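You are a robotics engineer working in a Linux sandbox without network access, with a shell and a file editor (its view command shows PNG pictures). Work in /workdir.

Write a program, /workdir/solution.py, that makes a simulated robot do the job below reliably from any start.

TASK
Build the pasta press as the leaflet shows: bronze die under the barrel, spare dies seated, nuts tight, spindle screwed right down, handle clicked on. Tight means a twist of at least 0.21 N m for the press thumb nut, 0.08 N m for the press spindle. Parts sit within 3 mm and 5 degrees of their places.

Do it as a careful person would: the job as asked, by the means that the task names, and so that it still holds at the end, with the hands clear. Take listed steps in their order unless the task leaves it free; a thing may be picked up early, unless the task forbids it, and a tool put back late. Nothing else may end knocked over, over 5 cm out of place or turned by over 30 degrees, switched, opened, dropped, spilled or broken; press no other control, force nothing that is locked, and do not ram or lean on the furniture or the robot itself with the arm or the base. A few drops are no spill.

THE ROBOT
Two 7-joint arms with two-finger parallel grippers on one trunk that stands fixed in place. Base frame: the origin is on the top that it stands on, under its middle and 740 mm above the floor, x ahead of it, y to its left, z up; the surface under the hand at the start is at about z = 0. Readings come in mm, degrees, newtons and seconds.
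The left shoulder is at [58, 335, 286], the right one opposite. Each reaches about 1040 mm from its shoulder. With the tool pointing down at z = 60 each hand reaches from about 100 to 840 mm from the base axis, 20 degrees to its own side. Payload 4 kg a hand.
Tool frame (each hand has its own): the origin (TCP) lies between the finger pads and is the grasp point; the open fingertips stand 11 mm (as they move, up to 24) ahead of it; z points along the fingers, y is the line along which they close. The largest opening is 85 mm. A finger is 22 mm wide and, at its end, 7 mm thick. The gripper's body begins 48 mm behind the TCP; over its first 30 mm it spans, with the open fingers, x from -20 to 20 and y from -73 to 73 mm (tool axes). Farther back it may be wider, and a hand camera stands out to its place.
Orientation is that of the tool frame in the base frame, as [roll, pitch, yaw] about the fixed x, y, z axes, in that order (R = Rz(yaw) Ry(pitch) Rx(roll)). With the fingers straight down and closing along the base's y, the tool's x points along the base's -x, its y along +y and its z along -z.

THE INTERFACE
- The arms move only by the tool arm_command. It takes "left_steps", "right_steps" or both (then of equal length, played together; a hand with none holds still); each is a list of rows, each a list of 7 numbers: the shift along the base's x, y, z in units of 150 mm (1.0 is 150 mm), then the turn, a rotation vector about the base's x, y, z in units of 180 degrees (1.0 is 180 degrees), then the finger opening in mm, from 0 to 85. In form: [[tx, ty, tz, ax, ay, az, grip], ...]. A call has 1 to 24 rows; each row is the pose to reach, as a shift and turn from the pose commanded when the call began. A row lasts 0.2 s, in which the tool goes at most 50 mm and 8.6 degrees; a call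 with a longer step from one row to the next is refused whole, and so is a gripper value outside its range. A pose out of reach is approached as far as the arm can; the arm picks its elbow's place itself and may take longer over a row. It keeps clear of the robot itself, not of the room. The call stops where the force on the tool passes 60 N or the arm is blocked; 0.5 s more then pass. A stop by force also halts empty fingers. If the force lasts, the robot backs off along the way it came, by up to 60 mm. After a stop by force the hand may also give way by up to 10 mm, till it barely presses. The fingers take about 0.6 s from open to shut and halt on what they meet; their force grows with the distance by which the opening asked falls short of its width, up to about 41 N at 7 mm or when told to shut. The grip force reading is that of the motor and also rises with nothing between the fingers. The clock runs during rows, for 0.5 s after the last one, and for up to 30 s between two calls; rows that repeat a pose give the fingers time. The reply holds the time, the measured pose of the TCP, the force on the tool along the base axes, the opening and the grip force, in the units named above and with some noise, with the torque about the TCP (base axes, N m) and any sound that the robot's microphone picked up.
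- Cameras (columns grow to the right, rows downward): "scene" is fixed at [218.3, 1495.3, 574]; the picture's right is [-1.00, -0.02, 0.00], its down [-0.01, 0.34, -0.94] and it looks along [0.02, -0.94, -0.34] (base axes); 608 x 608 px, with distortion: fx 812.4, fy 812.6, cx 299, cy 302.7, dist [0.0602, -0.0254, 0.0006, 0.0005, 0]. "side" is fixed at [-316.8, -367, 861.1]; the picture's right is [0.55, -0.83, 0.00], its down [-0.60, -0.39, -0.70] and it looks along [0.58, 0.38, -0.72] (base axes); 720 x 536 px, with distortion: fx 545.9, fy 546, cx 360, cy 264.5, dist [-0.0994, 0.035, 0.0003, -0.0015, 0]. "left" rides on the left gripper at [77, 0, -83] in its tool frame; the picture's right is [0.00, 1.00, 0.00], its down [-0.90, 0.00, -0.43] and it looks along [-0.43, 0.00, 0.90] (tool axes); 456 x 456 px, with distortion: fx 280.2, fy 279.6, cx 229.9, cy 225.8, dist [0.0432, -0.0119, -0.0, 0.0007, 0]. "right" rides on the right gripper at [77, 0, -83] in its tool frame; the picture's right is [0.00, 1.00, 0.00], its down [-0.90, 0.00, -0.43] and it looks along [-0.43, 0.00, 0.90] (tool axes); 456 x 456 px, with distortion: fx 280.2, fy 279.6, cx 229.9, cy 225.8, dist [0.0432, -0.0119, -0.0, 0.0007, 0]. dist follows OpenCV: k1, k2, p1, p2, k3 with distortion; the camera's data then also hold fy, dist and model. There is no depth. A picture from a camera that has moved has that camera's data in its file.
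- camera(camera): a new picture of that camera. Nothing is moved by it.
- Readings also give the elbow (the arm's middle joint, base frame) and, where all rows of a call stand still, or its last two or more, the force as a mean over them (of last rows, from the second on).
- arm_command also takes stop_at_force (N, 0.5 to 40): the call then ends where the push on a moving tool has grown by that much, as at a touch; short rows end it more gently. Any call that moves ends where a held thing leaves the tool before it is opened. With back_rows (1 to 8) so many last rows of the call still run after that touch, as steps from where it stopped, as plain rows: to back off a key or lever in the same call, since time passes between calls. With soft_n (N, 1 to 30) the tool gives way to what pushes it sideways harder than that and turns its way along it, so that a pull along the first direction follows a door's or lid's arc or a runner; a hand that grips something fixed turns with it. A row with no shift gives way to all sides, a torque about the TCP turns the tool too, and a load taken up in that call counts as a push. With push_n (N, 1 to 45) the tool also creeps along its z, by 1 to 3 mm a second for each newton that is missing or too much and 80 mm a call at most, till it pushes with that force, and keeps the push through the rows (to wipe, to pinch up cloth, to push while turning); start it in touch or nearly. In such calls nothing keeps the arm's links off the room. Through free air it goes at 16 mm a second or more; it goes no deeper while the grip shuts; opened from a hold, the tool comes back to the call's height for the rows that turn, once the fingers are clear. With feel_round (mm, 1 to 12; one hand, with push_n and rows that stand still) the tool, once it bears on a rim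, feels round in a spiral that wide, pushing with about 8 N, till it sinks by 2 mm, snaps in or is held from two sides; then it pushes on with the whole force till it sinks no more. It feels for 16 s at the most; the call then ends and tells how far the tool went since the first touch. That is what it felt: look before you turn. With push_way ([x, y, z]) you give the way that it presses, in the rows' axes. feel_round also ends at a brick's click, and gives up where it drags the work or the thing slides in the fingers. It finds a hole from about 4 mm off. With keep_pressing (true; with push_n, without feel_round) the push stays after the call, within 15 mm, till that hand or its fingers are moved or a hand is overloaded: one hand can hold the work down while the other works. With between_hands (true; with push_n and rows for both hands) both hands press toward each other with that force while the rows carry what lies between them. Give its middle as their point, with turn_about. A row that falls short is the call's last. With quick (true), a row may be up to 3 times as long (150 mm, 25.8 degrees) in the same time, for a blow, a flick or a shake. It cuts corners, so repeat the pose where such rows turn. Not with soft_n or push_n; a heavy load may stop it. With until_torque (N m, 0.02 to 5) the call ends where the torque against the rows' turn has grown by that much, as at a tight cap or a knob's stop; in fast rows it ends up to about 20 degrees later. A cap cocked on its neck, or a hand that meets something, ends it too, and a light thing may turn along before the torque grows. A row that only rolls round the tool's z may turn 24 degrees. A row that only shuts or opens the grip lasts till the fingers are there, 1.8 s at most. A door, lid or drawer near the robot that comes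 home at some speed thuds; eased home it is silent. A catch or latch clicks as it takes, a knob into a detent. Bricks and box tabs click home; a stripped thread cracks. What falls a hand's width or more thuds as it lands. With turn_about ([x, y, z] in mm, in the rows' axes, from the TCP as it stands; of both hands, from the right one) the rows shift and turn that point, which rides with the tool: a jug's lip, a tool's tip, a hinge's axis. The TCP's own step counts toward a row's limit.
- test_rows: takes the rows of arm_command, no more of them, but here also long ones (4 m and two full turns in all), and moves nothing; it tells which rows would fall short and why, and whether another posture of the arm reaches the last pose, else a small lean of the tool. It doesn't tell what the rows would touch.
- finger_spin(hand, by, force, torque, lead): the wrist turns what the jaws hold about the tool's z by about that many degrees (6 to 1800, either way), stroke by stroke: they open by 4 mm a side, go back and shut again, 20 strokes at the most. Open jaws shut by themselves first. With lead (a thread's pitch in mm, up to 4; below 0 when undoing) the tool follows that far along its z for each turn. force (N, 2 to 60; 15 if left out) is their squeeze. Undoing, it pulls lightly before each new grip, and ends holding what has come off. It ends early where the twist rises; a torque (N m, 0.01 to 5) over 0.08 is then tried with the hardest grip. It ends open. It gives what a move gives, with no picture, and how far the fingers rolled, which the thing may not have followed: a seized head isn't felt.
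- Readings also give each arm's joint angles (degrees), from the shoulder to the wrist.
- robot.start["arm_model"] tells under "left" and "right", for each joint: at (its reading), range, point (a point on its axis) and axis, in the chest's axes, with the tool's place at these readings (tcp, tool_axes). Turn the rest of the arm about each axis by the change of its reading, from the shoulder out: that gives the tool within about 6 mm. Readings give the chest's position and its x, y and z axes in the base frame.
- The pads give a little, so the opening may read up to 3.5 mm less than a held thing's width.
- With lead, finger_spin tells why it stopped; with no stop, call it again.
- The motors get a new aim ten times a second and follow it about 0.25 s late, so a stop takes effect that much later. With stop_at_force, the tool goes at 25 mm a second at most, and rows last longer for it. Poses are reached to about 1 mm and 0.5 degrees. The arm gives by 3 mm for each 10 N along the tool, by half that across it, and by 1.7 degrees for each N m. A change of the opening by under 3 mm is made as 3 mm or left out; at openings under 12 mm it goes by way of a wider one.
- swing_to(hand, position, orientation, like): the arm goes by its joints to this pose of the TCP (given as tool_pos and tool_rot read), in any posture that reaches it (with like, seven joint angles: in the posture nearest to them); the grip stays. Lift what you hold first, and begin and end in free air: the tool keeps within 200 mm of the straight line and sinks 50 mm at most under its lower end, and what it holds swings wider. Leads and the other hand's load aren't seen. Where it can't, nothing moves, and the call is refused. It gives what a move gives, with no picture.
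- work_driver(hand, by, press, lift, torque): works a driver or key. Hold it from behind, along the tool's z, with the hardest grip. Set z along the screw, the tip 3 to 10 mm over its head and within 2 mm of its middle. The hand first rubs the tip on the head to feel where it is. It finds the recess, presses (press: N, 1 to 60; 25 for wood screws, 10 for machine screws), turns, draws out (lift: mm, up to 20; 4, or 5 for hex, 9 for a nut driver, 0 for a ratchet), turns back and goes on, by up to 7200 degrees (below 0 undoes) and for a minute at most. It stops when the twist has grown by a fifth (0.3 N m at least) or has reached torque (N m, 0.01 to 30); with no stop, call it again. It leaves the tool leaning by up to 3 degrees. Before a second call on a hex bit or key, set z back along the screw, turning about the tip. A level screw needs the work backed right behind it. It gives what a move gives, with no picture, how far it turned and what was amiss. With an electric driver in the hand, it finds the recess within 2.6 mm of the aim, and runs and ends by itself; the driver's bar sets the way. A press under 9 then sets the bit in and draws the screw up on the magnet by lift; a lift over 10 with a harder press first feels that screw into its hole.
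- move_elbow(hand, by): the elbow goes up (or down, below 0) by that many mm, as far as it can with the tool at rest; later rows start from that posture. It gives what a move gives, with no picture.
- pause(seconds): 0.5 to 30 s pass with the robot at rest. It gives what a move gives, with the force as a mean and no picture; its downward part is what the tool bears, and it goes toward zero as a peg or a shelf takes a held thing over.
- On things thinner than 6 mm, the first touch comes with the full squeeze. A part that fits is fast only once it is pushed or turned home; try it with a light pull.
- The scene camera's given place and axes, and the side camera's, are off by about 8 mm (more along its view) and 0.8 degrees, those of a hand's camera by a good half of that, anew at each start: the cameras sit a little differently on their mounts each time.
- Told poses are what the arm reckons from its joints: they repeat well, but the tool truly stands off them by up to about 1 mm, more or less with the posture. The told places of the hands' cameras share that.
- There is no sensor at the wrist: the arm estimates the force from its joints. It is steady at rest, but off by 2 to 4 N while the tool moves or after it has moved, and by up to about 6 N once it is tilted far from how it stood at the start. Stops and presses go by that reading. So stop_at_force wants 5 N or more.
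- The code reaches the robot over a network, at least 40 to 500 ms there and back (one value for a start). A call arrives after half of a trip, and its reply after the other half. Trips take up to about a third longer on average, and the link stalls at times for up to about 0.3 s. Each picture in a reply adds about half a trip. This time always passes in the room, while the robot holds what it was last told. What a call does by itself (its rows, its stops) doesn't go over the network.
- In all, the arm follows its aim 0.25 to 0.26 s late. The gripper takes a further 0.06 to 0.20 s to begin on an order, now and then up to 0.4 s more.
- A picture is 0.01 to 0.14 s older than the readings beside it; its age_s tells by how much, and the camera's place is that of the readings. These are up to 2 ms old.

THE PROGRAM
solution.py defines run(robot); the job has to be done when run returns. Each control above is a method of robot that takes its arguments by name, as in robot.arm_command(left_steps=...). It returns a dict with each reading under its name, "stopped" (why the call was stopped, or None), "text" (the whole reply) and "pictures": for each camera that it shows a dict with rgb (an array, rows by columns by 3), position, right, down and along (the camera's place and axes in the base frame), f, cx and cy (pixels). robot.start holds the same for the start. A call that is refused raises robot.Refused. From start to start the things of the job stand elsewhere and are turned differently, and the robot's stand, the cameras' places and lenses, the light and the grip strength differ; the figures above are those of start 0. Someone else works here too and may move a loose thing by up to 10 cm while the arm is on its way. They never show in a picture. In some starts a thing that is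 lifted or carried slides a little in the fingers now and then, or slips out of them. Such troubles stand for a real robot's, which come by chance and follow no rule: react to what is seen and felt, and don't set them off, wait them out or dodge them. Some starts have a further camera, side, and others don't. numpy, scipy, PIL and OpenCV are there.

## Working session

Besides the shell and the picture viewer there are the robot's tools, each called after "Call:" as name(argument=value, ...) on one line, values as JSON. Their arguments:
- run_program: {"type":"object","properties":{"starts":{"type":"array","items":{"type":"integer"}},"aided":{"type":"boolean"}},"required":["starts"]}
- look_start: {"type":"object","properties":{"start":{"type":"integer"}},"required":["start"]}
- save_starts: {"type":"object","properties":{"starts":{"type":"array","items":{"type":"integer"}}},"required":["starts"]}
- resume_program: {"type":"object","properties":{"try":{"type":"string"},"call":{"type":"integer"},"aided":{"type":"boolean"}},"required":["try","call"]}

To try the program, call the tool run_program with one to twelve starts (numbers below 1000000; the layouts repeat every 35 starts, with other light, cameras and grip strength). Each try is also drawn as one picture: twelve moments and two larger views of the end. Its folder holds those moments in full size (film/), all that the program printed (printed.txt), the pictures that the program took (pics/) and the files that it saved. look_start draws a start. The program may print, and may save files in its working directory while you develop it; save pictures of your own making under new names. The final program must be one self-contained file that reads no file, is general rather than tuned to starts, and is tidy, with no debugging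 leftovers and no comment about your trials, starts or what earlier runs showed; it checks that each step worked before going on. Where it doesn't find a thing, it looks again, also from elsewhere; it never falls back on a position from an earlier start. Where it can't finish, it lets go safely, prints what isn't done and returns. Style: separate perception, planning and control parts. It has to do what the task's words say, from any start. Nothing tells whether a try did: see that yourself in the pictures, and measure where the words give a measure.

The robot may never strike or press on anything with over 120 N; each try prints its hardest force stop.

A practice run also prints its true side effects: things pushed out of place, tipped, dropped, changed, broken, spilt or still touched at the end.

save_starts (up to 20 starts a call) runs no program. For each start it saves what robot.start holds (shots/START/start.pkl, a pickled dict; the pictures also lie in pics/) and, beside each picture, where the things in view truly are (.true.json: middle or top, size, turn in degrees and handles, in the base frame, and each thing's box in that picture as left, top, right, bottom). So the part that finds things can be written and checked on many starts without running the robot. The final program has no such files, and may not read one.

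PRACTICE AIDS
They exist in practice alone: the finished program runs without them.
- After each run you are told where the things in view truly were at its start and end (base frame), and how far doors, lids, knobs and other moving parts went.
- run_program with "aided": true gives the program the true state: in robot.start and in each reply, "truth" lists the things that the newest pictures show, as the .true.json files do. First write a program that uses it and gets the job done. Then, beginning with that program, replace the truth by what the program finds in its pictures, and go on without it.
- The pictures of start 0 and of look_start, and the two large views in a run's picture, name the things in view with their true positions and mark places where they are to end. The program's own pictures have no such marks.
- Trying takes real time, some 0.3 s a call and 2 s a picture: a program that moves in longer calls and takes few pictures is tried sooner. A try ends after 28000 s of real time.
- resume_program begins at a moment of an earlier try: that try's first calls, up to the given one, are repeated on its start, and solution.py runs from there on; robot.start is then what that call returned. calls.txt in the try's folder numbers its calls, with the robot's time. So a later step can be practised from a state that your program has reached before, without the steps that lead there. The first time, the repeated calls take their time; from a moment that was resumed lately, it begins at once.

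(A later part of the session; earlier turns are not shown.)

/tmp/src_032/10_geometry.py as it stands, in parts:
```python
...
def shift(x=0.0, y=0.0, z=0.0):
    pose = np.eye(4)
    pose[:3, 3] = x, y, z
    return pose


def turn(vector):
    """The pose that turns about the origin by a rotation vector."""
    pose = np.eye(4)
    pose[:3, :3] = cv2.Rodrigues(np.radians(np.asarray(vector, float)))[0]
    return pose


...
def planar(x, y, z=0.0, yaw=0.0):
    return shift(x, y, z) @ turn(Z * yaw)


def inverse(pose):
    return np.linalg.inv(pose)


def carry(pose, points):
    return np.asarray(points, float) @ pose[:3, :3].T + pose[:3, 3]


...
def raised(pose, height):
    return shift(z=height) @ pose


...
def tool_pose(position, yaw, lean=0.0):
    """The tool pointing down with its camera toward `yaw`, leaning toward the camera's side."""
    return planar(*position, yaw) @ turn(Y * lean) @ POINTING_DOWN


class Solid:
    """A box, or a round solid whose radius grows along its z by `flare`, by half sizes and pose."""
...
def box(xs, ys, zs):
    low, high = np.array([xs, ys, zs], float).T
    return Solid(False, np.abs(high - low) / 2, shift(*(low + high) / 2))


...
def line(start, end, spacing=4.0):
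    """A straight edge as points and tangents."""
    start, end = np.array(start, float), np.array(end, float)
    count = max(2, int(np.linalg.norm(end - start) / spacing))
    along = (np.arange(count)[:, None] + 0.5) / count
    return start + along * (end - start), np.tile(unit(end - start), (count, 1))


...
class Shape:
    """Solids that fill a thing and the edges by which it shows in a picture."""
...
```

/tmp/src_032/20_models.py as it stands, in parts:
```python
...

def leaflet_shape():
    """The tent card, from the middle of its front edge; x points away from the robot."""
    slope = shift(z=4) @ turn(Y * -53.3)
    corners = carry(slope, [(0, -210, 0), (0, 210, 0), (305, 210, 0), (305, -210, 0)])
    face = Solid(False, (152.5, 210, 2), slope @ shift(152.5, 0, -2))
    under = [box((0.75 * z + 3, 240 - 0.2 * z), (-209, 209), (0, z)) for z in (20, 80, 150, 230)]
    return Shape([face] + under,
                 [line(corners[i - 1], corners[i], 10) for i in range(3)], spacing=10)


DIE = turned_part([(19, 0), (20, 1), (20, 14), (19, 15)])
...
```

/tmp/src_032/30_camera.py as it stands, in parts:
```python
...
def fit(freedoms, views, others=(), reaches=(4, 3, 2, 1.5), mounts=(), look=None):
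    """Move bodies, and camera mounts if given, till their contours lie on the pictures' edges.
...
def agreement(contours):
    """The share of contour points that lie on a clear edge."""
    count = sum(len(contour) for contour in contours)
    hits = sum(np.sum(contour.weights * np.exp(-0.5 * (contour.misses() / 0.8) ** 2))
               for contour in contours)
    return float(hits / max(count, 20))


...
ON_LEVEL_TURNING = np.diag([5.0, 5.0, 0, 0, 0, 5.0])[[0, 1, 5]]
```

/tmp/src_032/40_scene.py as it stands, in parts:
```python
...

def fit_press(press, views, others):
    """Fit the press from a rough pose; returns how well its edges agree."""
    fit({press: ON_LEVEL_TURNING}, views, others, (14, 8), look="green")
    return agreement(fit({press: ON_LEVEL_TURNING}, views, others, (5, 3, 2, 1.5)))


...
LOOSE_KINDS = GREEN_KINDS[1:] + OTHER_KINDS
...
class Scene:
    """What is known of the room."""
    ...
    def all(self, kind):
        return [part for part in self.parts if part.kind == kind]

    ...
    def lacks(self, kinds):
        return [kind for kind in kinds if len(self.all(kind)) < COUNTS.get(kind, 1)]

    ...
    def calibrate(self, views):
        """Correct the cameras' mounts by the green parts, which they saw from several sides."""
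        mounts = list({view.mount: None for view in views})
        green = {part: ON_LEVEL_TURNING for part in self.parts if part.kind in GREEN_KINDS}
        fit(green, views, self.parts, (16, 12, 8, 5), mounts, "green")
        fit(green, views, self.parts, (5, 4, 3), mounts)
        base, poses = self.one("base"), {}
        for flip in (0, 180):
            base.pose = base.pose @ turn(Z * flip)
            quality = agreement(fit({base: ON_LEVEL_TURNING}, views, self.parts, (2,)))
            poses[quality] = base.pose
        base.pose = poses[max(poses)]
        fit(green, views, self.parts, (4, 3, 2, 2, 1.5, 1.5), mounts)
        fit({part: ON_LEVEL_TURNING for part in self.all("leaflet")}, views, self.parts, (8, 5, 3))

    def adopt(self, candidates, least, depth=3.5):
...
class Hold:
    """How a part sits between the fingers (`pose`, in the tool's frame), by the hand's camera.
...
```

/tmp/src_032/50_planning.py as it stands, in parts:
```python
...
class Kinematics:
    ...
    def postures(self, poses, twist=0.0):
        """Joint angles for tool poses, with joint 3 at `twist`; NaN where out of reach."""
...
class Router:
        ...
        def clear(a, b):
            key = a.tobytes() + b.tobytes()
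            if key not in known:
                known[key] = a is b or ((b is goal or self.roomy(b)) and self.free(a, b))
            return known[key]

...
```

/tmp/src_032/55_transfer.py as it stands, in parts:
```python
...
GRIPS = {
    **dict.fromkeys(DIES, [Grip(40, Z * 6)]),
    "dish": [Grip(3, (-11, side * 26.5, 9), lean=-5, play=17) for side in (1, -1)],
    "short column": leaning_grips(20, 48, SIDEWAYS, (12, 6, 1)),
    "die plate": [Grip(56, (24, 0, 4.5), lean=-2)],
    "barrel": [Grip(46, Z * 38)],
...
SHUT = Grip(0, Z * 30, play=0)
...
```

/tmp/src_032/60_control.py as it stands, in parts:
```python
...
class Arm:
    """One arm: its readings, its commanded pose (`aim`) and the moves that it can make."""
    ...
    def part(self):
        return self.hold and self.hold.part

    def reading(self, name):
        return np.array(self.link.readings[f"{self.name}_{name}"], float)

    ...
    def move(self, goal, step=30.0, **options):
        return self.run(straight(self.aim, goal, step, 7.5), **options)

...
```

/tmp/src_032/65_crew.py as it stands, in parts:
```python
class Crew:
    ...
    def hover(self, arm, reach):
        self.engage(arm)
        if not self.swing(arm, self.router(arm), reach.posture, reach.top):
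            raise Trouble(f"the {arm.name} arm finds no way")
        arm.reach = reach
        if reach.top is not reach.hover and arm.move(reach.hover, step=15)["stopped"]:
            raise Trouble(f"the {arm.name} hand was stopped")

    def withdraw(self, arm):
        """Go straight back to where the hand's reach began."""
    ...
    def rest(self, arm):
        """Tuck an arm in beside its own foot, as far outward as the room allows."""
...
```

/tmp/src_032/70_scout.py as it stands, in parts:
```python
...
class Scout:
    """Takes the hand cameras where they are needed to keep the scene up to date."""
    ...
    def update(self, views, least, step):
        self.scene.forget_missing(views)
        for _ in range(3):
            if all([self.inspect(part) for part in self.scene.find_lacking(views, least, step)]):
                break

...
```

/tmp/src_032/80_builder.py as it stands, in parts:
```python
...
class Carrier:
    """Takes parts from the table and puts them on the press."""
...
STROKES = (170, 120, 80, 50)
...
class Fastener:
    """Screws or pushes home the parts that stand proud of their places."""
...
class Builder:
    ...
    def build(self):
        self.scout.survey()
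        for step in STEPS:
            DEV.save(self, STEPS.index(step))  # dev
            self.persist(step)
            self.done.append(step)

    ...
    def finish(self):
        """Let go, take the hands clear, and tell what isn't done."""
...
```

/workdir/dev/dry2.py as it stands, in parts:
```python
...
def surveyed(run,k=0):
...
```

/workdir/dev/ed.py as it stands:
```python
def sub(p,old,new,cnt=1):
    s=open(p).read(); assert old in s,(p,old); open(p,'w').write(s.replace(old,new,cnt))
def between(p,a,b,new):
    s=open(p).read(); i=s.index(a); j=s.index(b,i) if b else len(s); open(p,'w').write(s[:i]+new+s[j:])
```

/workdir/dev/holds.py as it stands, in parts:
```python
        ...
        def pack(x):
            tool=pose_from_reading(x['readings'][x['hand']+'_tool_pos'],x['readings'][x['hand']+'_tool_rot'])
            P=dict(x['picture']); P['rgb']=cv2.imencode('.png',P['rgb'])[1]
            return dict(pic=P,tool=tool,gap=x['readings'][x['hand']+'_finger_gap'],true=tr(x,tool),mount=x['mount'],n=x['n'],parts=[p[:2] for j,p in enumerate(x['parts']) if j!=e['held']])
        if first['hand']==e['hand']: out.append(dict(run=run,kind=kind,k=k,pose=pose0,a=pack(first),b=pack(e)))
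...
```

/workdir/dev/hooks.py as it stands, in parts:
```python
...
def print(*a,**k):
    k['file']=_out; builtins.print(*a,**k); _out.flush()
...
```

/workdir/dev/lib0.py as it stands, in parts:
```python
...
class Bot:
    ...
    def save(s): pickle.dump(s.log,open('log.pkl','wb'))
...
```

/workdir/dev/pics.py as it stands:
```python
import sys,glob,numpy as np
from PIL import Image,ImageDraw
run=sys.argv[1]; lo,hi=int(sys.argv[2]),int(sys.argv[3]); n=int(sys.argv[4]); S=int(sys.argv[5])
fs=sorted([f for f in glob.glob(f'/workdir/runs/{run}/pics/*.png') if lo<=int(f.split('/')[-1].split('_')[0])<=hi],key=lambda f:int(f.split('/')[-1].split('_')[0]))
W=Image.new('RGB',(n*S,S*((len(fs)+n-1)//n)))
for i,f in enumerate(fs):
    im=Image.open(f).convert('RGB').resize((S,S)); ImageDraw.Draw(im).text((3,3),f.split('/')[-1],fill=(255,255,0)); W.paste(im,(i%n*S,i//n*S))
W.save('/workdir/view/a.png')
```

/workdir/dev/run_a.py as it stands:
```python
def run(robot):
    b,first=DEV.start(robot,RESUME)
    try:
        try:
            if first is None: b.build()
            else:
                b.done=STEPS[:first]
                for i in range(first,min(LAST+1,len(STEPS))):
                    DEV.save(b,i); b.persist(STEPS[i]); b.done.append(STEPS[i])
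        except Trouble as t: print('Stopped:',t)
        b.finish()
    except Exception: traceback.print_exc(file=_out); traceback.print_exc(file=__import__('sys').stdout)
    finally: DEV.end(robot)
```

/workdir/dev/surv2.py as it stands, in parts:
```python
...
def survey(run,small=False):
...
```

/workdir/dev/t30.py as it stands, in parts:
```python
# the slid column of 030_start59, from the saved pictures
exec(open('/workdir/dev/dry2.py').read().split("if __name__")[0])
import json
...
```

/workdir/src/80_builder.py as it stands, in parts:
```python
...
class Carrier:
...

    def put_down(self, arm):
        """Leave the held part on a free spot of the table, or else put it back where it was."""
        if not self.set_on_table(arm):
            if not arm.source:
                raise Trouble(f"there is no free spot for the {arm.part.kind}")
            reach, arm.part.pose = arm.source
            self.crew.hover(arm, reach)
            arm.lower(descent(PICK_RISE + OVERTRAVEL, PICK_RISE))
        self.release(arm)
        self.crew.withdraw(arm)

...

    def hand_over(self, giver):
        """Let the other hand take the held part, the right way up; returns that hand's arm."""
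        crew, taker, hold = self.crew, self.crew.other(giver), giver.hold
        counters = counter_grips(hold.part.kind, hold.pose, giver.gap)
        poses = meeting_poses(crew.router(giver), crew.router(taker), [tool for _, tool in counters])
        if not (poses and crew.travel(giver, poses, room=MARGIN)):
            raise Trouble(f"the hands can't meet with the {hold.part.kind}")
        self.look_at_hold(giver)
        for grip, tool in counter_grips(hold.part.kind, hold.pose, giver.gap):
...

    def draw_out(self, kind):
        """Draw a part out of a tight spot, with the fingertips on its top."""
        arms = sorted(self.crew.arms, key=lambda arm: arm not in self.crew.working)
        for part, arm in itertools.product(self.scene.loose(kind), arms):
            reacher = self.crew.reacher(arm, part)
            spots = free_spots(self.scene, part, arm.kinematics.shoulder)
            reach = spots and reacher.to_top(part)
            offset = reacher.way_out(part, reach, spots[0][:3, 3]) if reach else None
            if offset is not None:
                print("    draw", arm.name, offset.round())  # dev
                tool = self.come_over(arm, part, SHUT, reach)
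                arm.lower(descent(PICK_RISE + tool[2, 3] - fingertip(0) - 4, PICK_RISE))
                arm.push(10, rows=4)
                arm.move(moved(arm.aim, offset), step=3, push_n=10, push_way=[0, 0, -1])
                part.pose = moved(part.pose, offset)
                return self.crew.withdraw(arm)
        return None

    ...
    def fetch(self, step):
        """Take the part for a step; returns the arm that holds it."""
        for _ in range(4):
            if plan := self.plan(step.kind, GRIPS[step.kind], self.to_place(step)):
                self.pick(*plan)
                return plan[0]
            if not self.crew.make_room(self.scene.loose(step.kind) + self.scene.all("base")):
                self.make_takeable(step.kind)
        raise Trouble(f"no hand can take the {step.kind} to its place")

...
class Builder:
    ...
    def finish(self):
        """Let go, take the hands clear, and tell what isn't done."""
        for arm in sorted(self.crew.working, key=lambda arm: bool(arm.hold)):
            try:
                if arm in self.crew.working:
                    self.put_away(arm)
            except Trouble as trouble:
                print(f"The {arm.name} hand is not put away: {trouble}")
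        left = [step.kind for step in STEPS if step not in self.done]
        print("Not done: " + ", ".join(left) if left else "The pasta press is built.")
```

```bash
cd /workdir && python3 - <<'EOF'
exec(open('/workdir/dev/ed.py').read())
between('/workdir/src/20_models.py','def leaflet_shape','DIE = ','''def leaflet_shape():
    """The tent card, from the middle of its front edge; x points away from the robot."""
    slope = shift(z=4) @ turn(Y * -61)
    corners = carry(slope, [(0, -210, 0), (0, 210, 0), (297, 210, 0), (297, -210, 0)])
    face = Solid(False, (148.5, 210, 1), slope @ shift(148.5, 0, -1))
    under = [box((0.56 * z + 3, 205 - 0.2 * z), (-205, 205), (0, z)) for z in (20, 80, 150, 240)]
    return Shape([face] + under, [line(corners[i - 1], corners[i], 10) for i in range(4)], spacing=10)


''')
sub('/workdir/src/40_scene.py','''        fit({part: ON_LEVEL_TURNING for part in self.all("leaflet")}, views, self.parts, (8, 5, 3))
''','''        for leaflet in self.all("leaflet"):
            fit_leaflet(leaflet, views, self.parts)
''')
sub('/workdir/src/40_scene.py','''def fit_press(''','''def fit_leaflet(leaflet, views, others):
    """Fit the leaflet from several poses along its front, as its printed lines may pass for its sides."""
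    start, poses = leaflet.pose, {}
    for aside in range(-36, 37, 12):
        leaflet.pose = start @ shift(y=aside)
        quality = agreement(fit({leaflet: ON_LEVEL_TURNING}, views, others, (8, 5, 3, 2)))
        poses[quality] = leaflet.pose
    leaflet.pose = poses[max(poses)]


def fit_press(''')
EOF
(python3 dev/t38.py $(ls runs | grep -E "^(032|031|028|030_start1)") > /tmp/t38.txt 2>&1 &) ; ls runs/032_start122/pics/*.png | sed 's/.*\///' | sort -n | tail -32 | tr '\n' ' '
```

```text
688_left.png 694_left.png 766_left.png 776_left.png 782_left.png 794_left.png 801_left.png 868_left.png 879_left.png 882_left.png 885_left.png 890_left.png 900_left.png 903_left.png 906_left.png 911_left.png 922_left.png 925_left.png 928_left.png 933_left.png 946_left.png 949_left.png 952_left.png 955_left.png 958_left.png 962_left.png 965_left.png 970_left.png 980_left.png 986_left.png 997_left.png 1003_left.png 
```

```bash
cd /workdir && python3 dev/pics.py 032_start122 868 980 6 300
```

```text
(no output)
```

View /workdir/view/a.png

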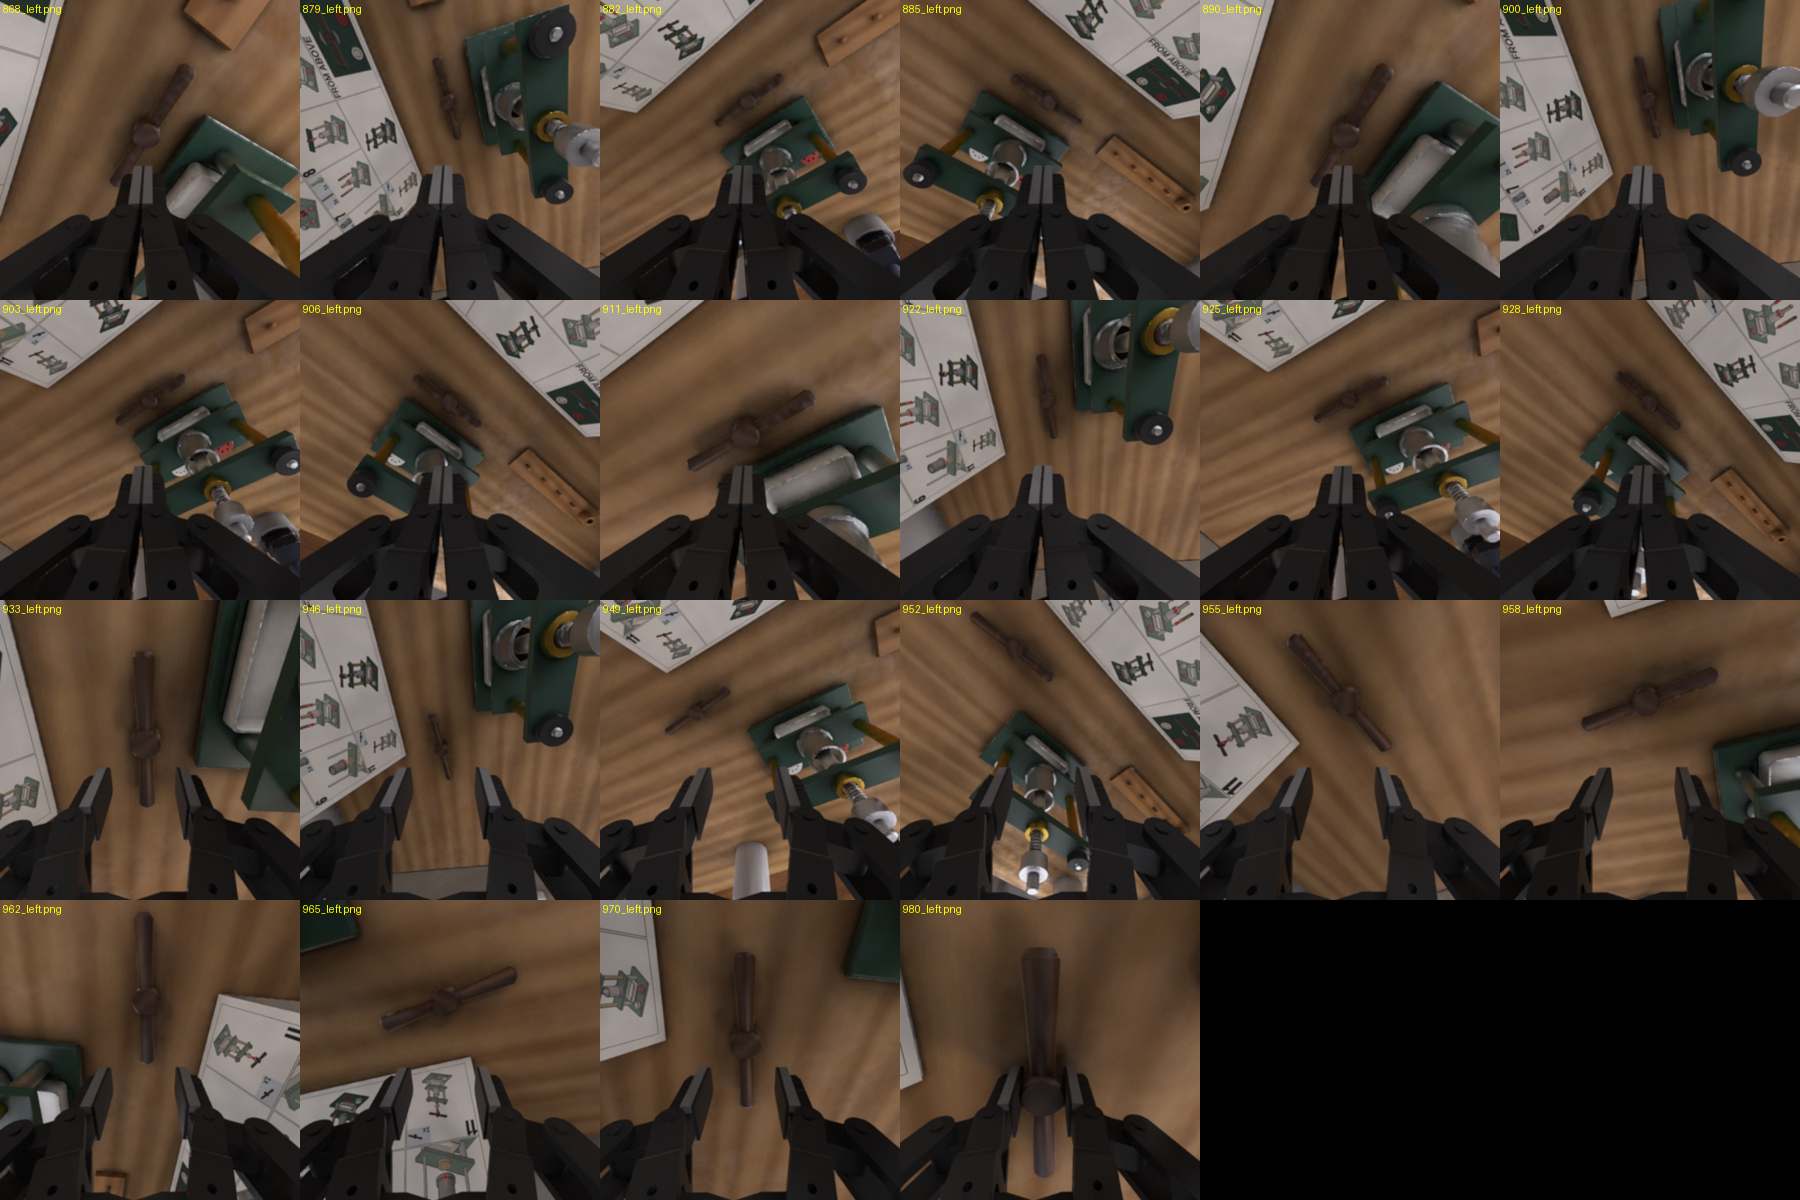

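```bash
cd /workdir && sleep 200; cat /tmp/t38.txt; sed -n 40,60p dev/dry2.py; ls runs | grep -E "^027"; ls shots | tr '\n' ' '
```

```text
028_start61 now (0.83, 0) best (0.83, 0) second (0.65, 39)
028_start59 now (0.78, 0) best (0.78, 0) second (0.64, 39)
028_start62 now (0.92, 0) best (0.92, 0) second (0.74, 39)
028_start63 now (0.85, 0) best (0.85, 0) second (0.7, 39)
028_start64 now (0.89, 0) best (0.89, 0) second (0.78, 39)
028_start65 now (0.69, 0) best (0.69, 0) second (0.51, 39)
028_start66 now (0.7, 0) best (0.7, 0) second (0.55, 39)
028_start67 now (0.86, 0) best (0.86, 0) second (0.69, 39)
028_start69 now (0.86, 0) best (0.86, 0) second (0.73, 39)
028_start68 now (0.85, 0) best (0.85, 0) second (0.62, 39)
030_start100 now (0.73, 0) best (0.73, 0) second (0.59, -12)
030_start101 now (0.86, 0) best (0.86, 0) second (0.69, 39)
030_start102 now (0.86, 0) best (0.86, 0) second (0.76, 39)
030_start103 now (0.86, 0) best (0.86, 0) second (0.65, -11)
030_start104 now (0.78, 0) best (0.78, 0) second (0.67, 39)
030_start105 now (0.92, 0) best (0.92, 0) second (0.7, 39)
030_start106 now (0.88, 0) best (0.88, 0) second (0.71, 39)
031_start107 now (0.7, 0) best (0.7, 0) second (0.56, 39)
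        for a in b.crew.arms: a.hold=None
        if st.fastening:
            try:
                with contextlib.redirect_stdout(io.StringIO()):
                    arm,stroke,tool=b.fastener.hover(part,*((GRIPS[part.kind][0],STROKES) if st.fastening.pitch else (Grip(0,Z*30,play=0),(0,))))
                b.crew.withdraw(arm)
                if 0<stroke<120: out.append(f"[{arm.name[0]}{stroke}]")
            except Trouble as e: out.append(f"**fasten {e}**")
    print(run,'%.0fs'%(time.time()-t),' '.join(out),flush=True)
    return b
Arm.check_hold=lambda s:None; Crew.look=lambda s,a:None; Scene.follow_press=Scene.follow_fitted=lambda *a:True
def one(r): dry(r)
if __name__=='__main__':
    from multiprocessing import Pool
    with Pool(2) as P: P.map(one,sys.argv[1:],1)
027_start58
027_start59
027_start60
0 1 10 100 101 102 103 104 105 106 11 114 115 116 117 118 119 12 120 121 122 123 13 14 15 16 17 18 19 2 20 21 22 23 24 25 26 27 28 29 3 30 31 32 33 34 4 5 6 7 8 9 
```

Call:
save_starts(starts=[58,60])

```text
shots/58: start.pkl, pics/000_scene.true.json, pics/000_right.true.json, pics/000_left.true.json, pics/000_side.true.json
shots/60: start.pkl, pics/000_scene.true.json, pics/000_right.true.json, pics/000_left.true.json, pics/000_side.true.json
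```

```bash
cd /workdir && sleep 170; tail -17 /tmp/t38.txt; cat > dev/mkscenes.py <<'EOF'
exec(open('/workdir/dev/surv2.py').read().split("if __name__==")[0])
def f(run):
    with contextlib.redirect_stdout(io.StringIO()): b,views=survey(run,True)
    fk=b.crew.link.robot
    for a in b.crew.arms:
        side=1 if a.name=='left' else -1
        fk.set(a.name,a.kinematics.postures([shift(*a.kinematics.shoulder[:2])@planar(0,0,685,0)@shift(230)@tool_pose(-355*Z,0)])[0])
    b.crew.link.readings.update(fk.r)
    for a in b.crew.arms: a.aim=a.pose; b.crew.rest(a)
    os.chdir(f'/workdir/runs/{run}'); DEV.save(b,0)
    print(run,b.scene.lacks(LOOSE_KINDS),[(p.kind,round(float(p.score),2)) for p in b.scene.parts if p.kind in LOOSE_KINDS and p.score<.2],flush=True)
if __name__=='__main__':
    from multiprocessing import Pool
    with Pool(2,maxtasksperchild=1) as P: P.map(f,sys.argv[1:],1)
EOF
(python3 dev/mkscenes.py $(ls runs | grep -E "^(032|030_start1)") 027_start58 027_start60 > /tmp/mk.txt 2>&1 &); sleep 380; cat /tmp/mk.txt
```

```text
031_start108 now (0.86, 0) best (0.86, 0) second (0.73, 39)
031_start109 now (0.82, 0) best (0.82, 0) second (0.64, 39)
031_start111 now (0.86, 0) best (0.86, 0) second (0.7, 39)
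031_start110 now (0.88, 0) best (0.88, 0) second (0.74, 39)
031_start112 now (0.8, 0) best (0.8, 0) second (0.65, 10)
031_start113 now (0.68, 0) best (0.68, 0) second (0.56, 39)
031_start59 now (0.79, 0) best (0.79, 0) second (0.64, 39)
032_start114 now (0.87, 0) best (0.87, 0) second (0.74, 39)
032_start115 now (0.88, 0) best (0.88, 0) second (0.73, 39)
032_start116 now (0.87, 0) best (0.87, 0) second (0.73, 10)
032_start117 now (0.83, 0) best (0.83, 0) second (0.67, 39)
032_start118 now (0.88, 0) best (0.88, 0) second (0.71, 39)
032_start119 now (0.84, 0) best (0.84, 0) second (0.65, 39)
032_start120 now (0.87, 0) best (0.87, 0) second (0.68, 39)
032_start121 now (0.65, 0) best (0.65, 0) second (0.51, 38)
032_start122 now (0.9, 0) best (0.9, 0) second (0.75, 39)
032_start123 now (0.86, 0) best (0.86, 0) second (0.71, 39)
030_start100 [] []
030_start101 [] []
030_start103 [] []
030_start102 [] [('spindle', 0.12)]
030_start104 [] []
030_start105 [] []
032_start114 [] []
030_start106 [] []
032_start115 [] []
032_start116 [] []
```

```bash
cd /workdir && sleep 270; cat /tmp/mk.txt | tail -9; python3 - <<'EOF'
import glob
L={}
for f in sorted(glob.glob('/workdir/runs/*/state00.pkl')):
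    r=f.split('/')[-2]; L[int(r.split('start')[1])%35]=r
print([k for k in range(35) if k not in L]); open('/workdir/dev/scenes.txt','w').write(' '.join(L[k] for k in sorted(L)))
EOF
cat dev/scenes.txt
```

```text
032_start118 [] []
032_start117 [] []
032_start120 [] []
032_start119 [] []
032_start121 [] []
032_start122 [] []
027_start58 ['die plate', 'bridge', 'red die', 'bronze die', 'barrel', 'white die'] [('short column', 0.13)]
027_start60 ['die plate', 'bridge', 'red die', 'bronze die', 'barrel', 'white die', 'nut'] [('long column', 0.19), ('short column', 0.18)]
032_start123 [] []
[]
030_start105 030_start106 031_start107 031_start108 031_start109 031_start110 031_start111 031_start112 031_start113 032_start114 032_start115 032_start116 032_start117 032_start118 032_start119 032_start120 032_start121 032_start122 032_start123 026_start19 026_start20 026_start21 026_start22 027_start58 031_start59 027_start60 028_start61 028_start62 028_start63 028_start64 030_start100 030_start101 030_start102 030_start103 030_start104
```

```bash
cd /workdir && ls runs/027_start58/pics/*.png | sed 's/.*\///' | sort -n | head -22 | tr '\n' ' '; rm runs/027_start58/state00.pkl runs/027_start60/state00.pkl; sed -i 's/027_start58 //;s/027_start60 //' dev/scenes.txt; time timeout 570 python3 dev/dry2.py $(cat dev/scenes.txt) 2>&1 | cut -c1-220
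```

```text
030_start105 19s dish:l18/5 barrel:l15/18c1>>l16/15
030_start106 30s white die:r17/18c1>>r16/18 barrel:l16/18c2>>l15/16
031_start107 25s red die:l18/18c1>>l18/18 bronze die:l18/18c1>>r18/15
031_start108 21s dish:l18/7
031_start109 30s red die:l17/18c1>>l16/16 bronze die:l18/18c1>>l18/15 piston:l16/18c1>>l18/17
031_start110 30s red die:l18/18c1>>l18/18
031_start111 26s die plate:l15/17c3>>l14/12
031_start112 23s bronze die:l17/18c2>>l15/15
031_start113 19s bronze die:l18/18c1>>r18/15
032_start114 18s 
032_start115 18s barrel:l16/18c2>>l15/18
032_start116 19s red die:l18/18c1>>l18/18
032_start117 24s white die:l18/18c1>>l18/18 nut:l18/18c1>>r17/17
032_start118 36s die plate:l15/18c1>>l18/12 **spindle: no plan place**
032_start119 28s die plate:l16/18c3>>l15/13
032_start120 26s red die:l17/18c2>>r18/18 die plate:l13/18c2>>l15/12
032_start121 22s bridge:l16/18c1>>l15/18
032_start122 24s barrel:r16/18c1>>r17/18 **handle: no plan place**
032_start123 27s dish:l18/7 die plate:r18/18c1>>r18/13
026_start19 28s die plate:l14/12c2>>l18/13
026_start20 22s piston:l16/18c1>>l18/17 nut:l18/18c1>>l18/17
026_start21 30s barrel:l16/18c2>>l16/18 piston:l15/18c2>>l18/17
026_start22 25s bronze die:l18/18c2>>l18/15 barrel:r18/18c1>>r18/16
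028_start61 20s 
031_start59 29s red die:l17/18c1>>l16/16
028_start62 33s white die:l17/18c2>>l18/18 piston:l17/18c2>>l18/17 nut:l17/18c1>>l18/17
028_start63 36s bronze die:l18/18c1>>l18/15 barrel:r18/18c1>>l18/18
028_start64 32s die plate:l16/18c2>>l15/12 piston:l18/18c1>>l18/16
030_start100 34s red die:l18/18c1>>r16/18 die plate:r17/18c2>>r18/13
030_start101 28s red die:l18/18c1>>l18/18 barrel:l16/18c2>>l18/18
030_start102 34s white die:l18/18c1>>l18/18 bronze die:l18/18c1>>l18/15 **spindle: no plan place**
030_start103 30s dish:l18/7 die plate:r18/18c1>>r16/13 piston:l18/18c1>>l18/15
030_start104 29s barrel:l16/18c1>>l16/18ls: cannot access 'runs/027_start58/pics/*.png': No such file or directory

real	7m29.588s
user	14m5.410s
sys	0m20.357s
```

```bash
cd /workdir && cat > dev/dry3.py <<'EOF'
# the builder's own planning and routing on surveyed scenes, with sight and touch stubbed out
exec(open('/workdir/dev/dry2.py').read().split("def one(r)")[0])
Scene.confirm=lambda *a:True; Hold.follow=lambda *a:True; presence=lambda *a:None
def _init(s,part,tool,view,others): s.part,s.pose=part,inverse(tool)@part.pose
Hold.__init__=_init
_grip=Arm.grip
def _g(s,o):
    _grip(s,o)
Arm.gap=property(lambda s: s.grasp.width if getattr(s,'opening',1)==0 and s.grasp else float(s.reading('finger_gap')))
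Arm.settle=lambda s,goal,within=0: s.move(goal)
def _ins(s,arm,step,tool): arm.move(raised(tool,step.slide+step.proud)); return True
Carrier.insert=_ins; Scout.look_again=lambda *a:None; DEV.save=staticmethod(lambda *a:None)
NOTES=[]
def _screw(s,part,*a):
    st=part.step; arm,stroke,tool=s.hover(part,*((GRIPS[part.kind][0],STROKES) if st.fastening.pitch else (SHUT,(0,)))); s.crew.withdraw(arm)
    if 0<stroke<120: NOTES.append(f'[{stroke}]')
Fastener.screw=Fastener.click=_screw
def note(cls,name,text):
    old=getattr(cls,name)
    def new(s,*a,**k):
        t=text(s,*a); r=old(s,*a,**k)
        if r is not False: NOTES.append(t)
        return r
    setattr(cls,name,new)
note(Carrier,'put_down',lambda s,arm:arm.part.kind.replace(' ','_')); note(Carrier,'draw_out',lambda s,k:'DRAW'); note(Crew,'make_room',lambda s,p:'^'); note(Carrier,'hand_over',lambda s,k:'HANDOVER')
def dry(run,quiet=True):
    NOTES.clear(); b=surveyed(run); t=time.time(); b.scout.survey=lambda:None
    with contextlib.redirect_stdout(io.StringIO() if quiet else sys.stdout) as s:
        try: b.build()
        except Trouble as e: print('Stopped:',e)
        b.finish()
    print(run,'%.0fs'%(time.time()-t),*NOTES,[l for l in s.getvalue().splitlines() if not l.startswith((' ','STEP','The pasta'))][:4] if quiet else '',flush=True)
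    return b
def one(r): dry(r)
if __name__=='__main__':
    from multiprocessing import Pool
    with Pool(2) as P: P.map(one,sys.argv[1:],1)
EOF
time python3 dev/dry3.py 032_start118 032_start122 030_start102 032_start115 2>&1 | cut -c1-400
```

```text
032_start122 39s ^ barrel DRAW handle ['handle: no hand could take the handle as it lay', 'handle: no hand has room to fasten the handle', 'handle: no hand has room to fasten the handle', 'handle: no hand has room to fasten the handle']
032_start118 39s ^ die_plate ^ ['handle: no hand has room to fasten the handle', 'handle: no hand has room to fasten the handle', 'handle: no hand has room to fasten the handle', 'handle: no hand has room to fasten the handle']
032_start115 32s ^ barrel ['handle: no hand has room to fasten the handle', 'handle: no hand has room to fasten the handle', 'handle: no hand has room to fasten the handle', 'handle: no hand has room to fasten the handle']
030_start102 51s white_die ^ bronze_die DRAW DRAW ['spindle: no hand could take the spindle as it lay', 'spindle: no hand could take the spindle as it lay', 'handle: no hand has room to fasten the handle', 'handle: no hand has room to fasten the handle']
real	1m30.417s
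user	2m35.579s
sys	0m3.825s
```

```bash
cd /workdir && ls src dev && wc -l src/* && cat dev/dry3.py
```

```text
dev:
anew.py
brief.sh
build.py
cal.pkl
cal0.pkl
cal0.py
core.py
dry.py
dry2.py
dry3.py
ed.py
ends.py
fake.py
find_n.py
holds.py
hooks.py
insp.pkl
insp.py
keep
kin0.py
kin1.py
ks.txt
lay2.py
laymap.py
layouts.py
lib0.py
lint.py
logs.py
meas0.py
mkscenes.py
mosaic.py
ortho0.py
ov.py
pics.py
plan_all.py
raw1.py
raws.py
rect0.py
replay.py
run_a.py
run_draw.py
run_drop.py
run_flip.py
run_nut.py
run_s.py
run_survey.py
run_touch.py
scene0.pkl
scene10.pkl
scene2.pkl
scene24.pkl
scene3.pkl
scene4.pkl
scene5.pkl
scene6.pkl
scene7.pkl
scenes.txt
sheet.py
snap
surv.py
surv2.py
t1.py
t10.py
t11.py
t12.py
t13.py
t14.py
t15.py
t16.py
t17.py
t18.py
t19.py
t2.py
t20.py
t21.py
t22.py
t23.py
t24.py
t25.py
t26.py
t27.py
t28.py
t29.py
t3.py
t30.py
t31.py
t32.py
t33.py
t34.py
t35.py
t36.py
t37.py
t38.py
t39.py
t4.py
t40.py
t41.py
t5.py
t6.py
t7.py
t8.py
t9.py

src:
10_geometry.py
20_models.py
30_camera.py
40_scene.py
50_planning.py
55_transfer.py
60_control.py
65_crew.py
70_scout.py
80_builder.py
90_run.py
   265 src/10_geometry.py
   174 src/20_models.py
   254 src/30_camera.py
   544 src/40_scene.py
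   274 src/50_planning.py
   326 src/55_transfer.py
   180 src/60_control.py
    95 src/65_crew.py
    85 src/70_scout.py
   453 src/80_builder.py
     9 src/90_run.py
  2659 total
# the builder's own planning and routing on surveyed scenes, with sight and touch stubbed out
exec(open('/workdir/dev/dry2.py').read().split("def one(r)")[0])
Scene.confirm=lambda *a:True; Hold.follow=lambda *a:True; presence=lambda *a:None
def _init(s,part,tool,view,others): s.part,s.pose=part,inverse(tool)@part.pose
Hold.__init__=_init
_grip=Arm.grip
def _g(s,o):
    _grip(s,o)
Arm.gap=property(lambda s: s.grasp.width if getattr(s,'opening',1)==0 and s.grasp else float(s.reading('finger_gap')))
Arm.settle=lambda s,goal,within=0: s.move(goal)
def _ins(s,arm,step,tool): arm.move(raised(tool,step.slide+step.proud)); return True
Carrier.insert=_ins; Scout.look_again=lambda *a:None; DEV.save=staticmethod(lambda *a:None)
NOTES=[]
def _screw(s,part,*a):
    st=part.step; arm,stroke,tool=s.hover(part,*((GRIPS[part.kind][0],STROKES) if st.fastening.pitch else (SHUT,(0,)))); s.crew.withdraw(arm)
    if 0<stroke<120: NOTES.append(f'[{stroke}]')
Fastener.screw=Fastener.click=_screw
def note(cls,name,text):
    old=getattr(cls,name)
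    def new(s,*a,**k):
        t=text(s,*a); r=old(s,*a,**k)
        if r is not False: NOTES.append(t)
        return r
    setattr(cls,name,new)
note(Carrier,'put_down',lambda s,arm:arm.part.kind.replace(' ','_')); note(Carrier,'draw_out',lambda s,k:'DRAW'); note(Crew,'make_room',lambda s,p:'^'); note(Carrier,'hand_over',lambda s,k:'HANDOVER')
def dry(run,quiet=True):
    NOTES.clear(); b=surveyed(run); t=time.time(); b.scout.survey=lambda:None
    with contextlib.redirect_stdout(io.StringIO() if quiet else sys.stdout) as s:
        try: b.build()
        except Trouble as e: print('Stopped:',e)
        b.finish()
    print(run,'%.0fs'%(time.time()-t),*NOTES,[l for l in s.getvalue().splitlines() if not l.startswith((' ','STEP','The pasta'))][:4] if quiet else '',flush=True)
    return b
def one(r): dry(r)
if __name__=='__main__':
    from multiprocessing import Pool
    with Pool(2) as P: P.map(one,sys.argv[1:],1)
```

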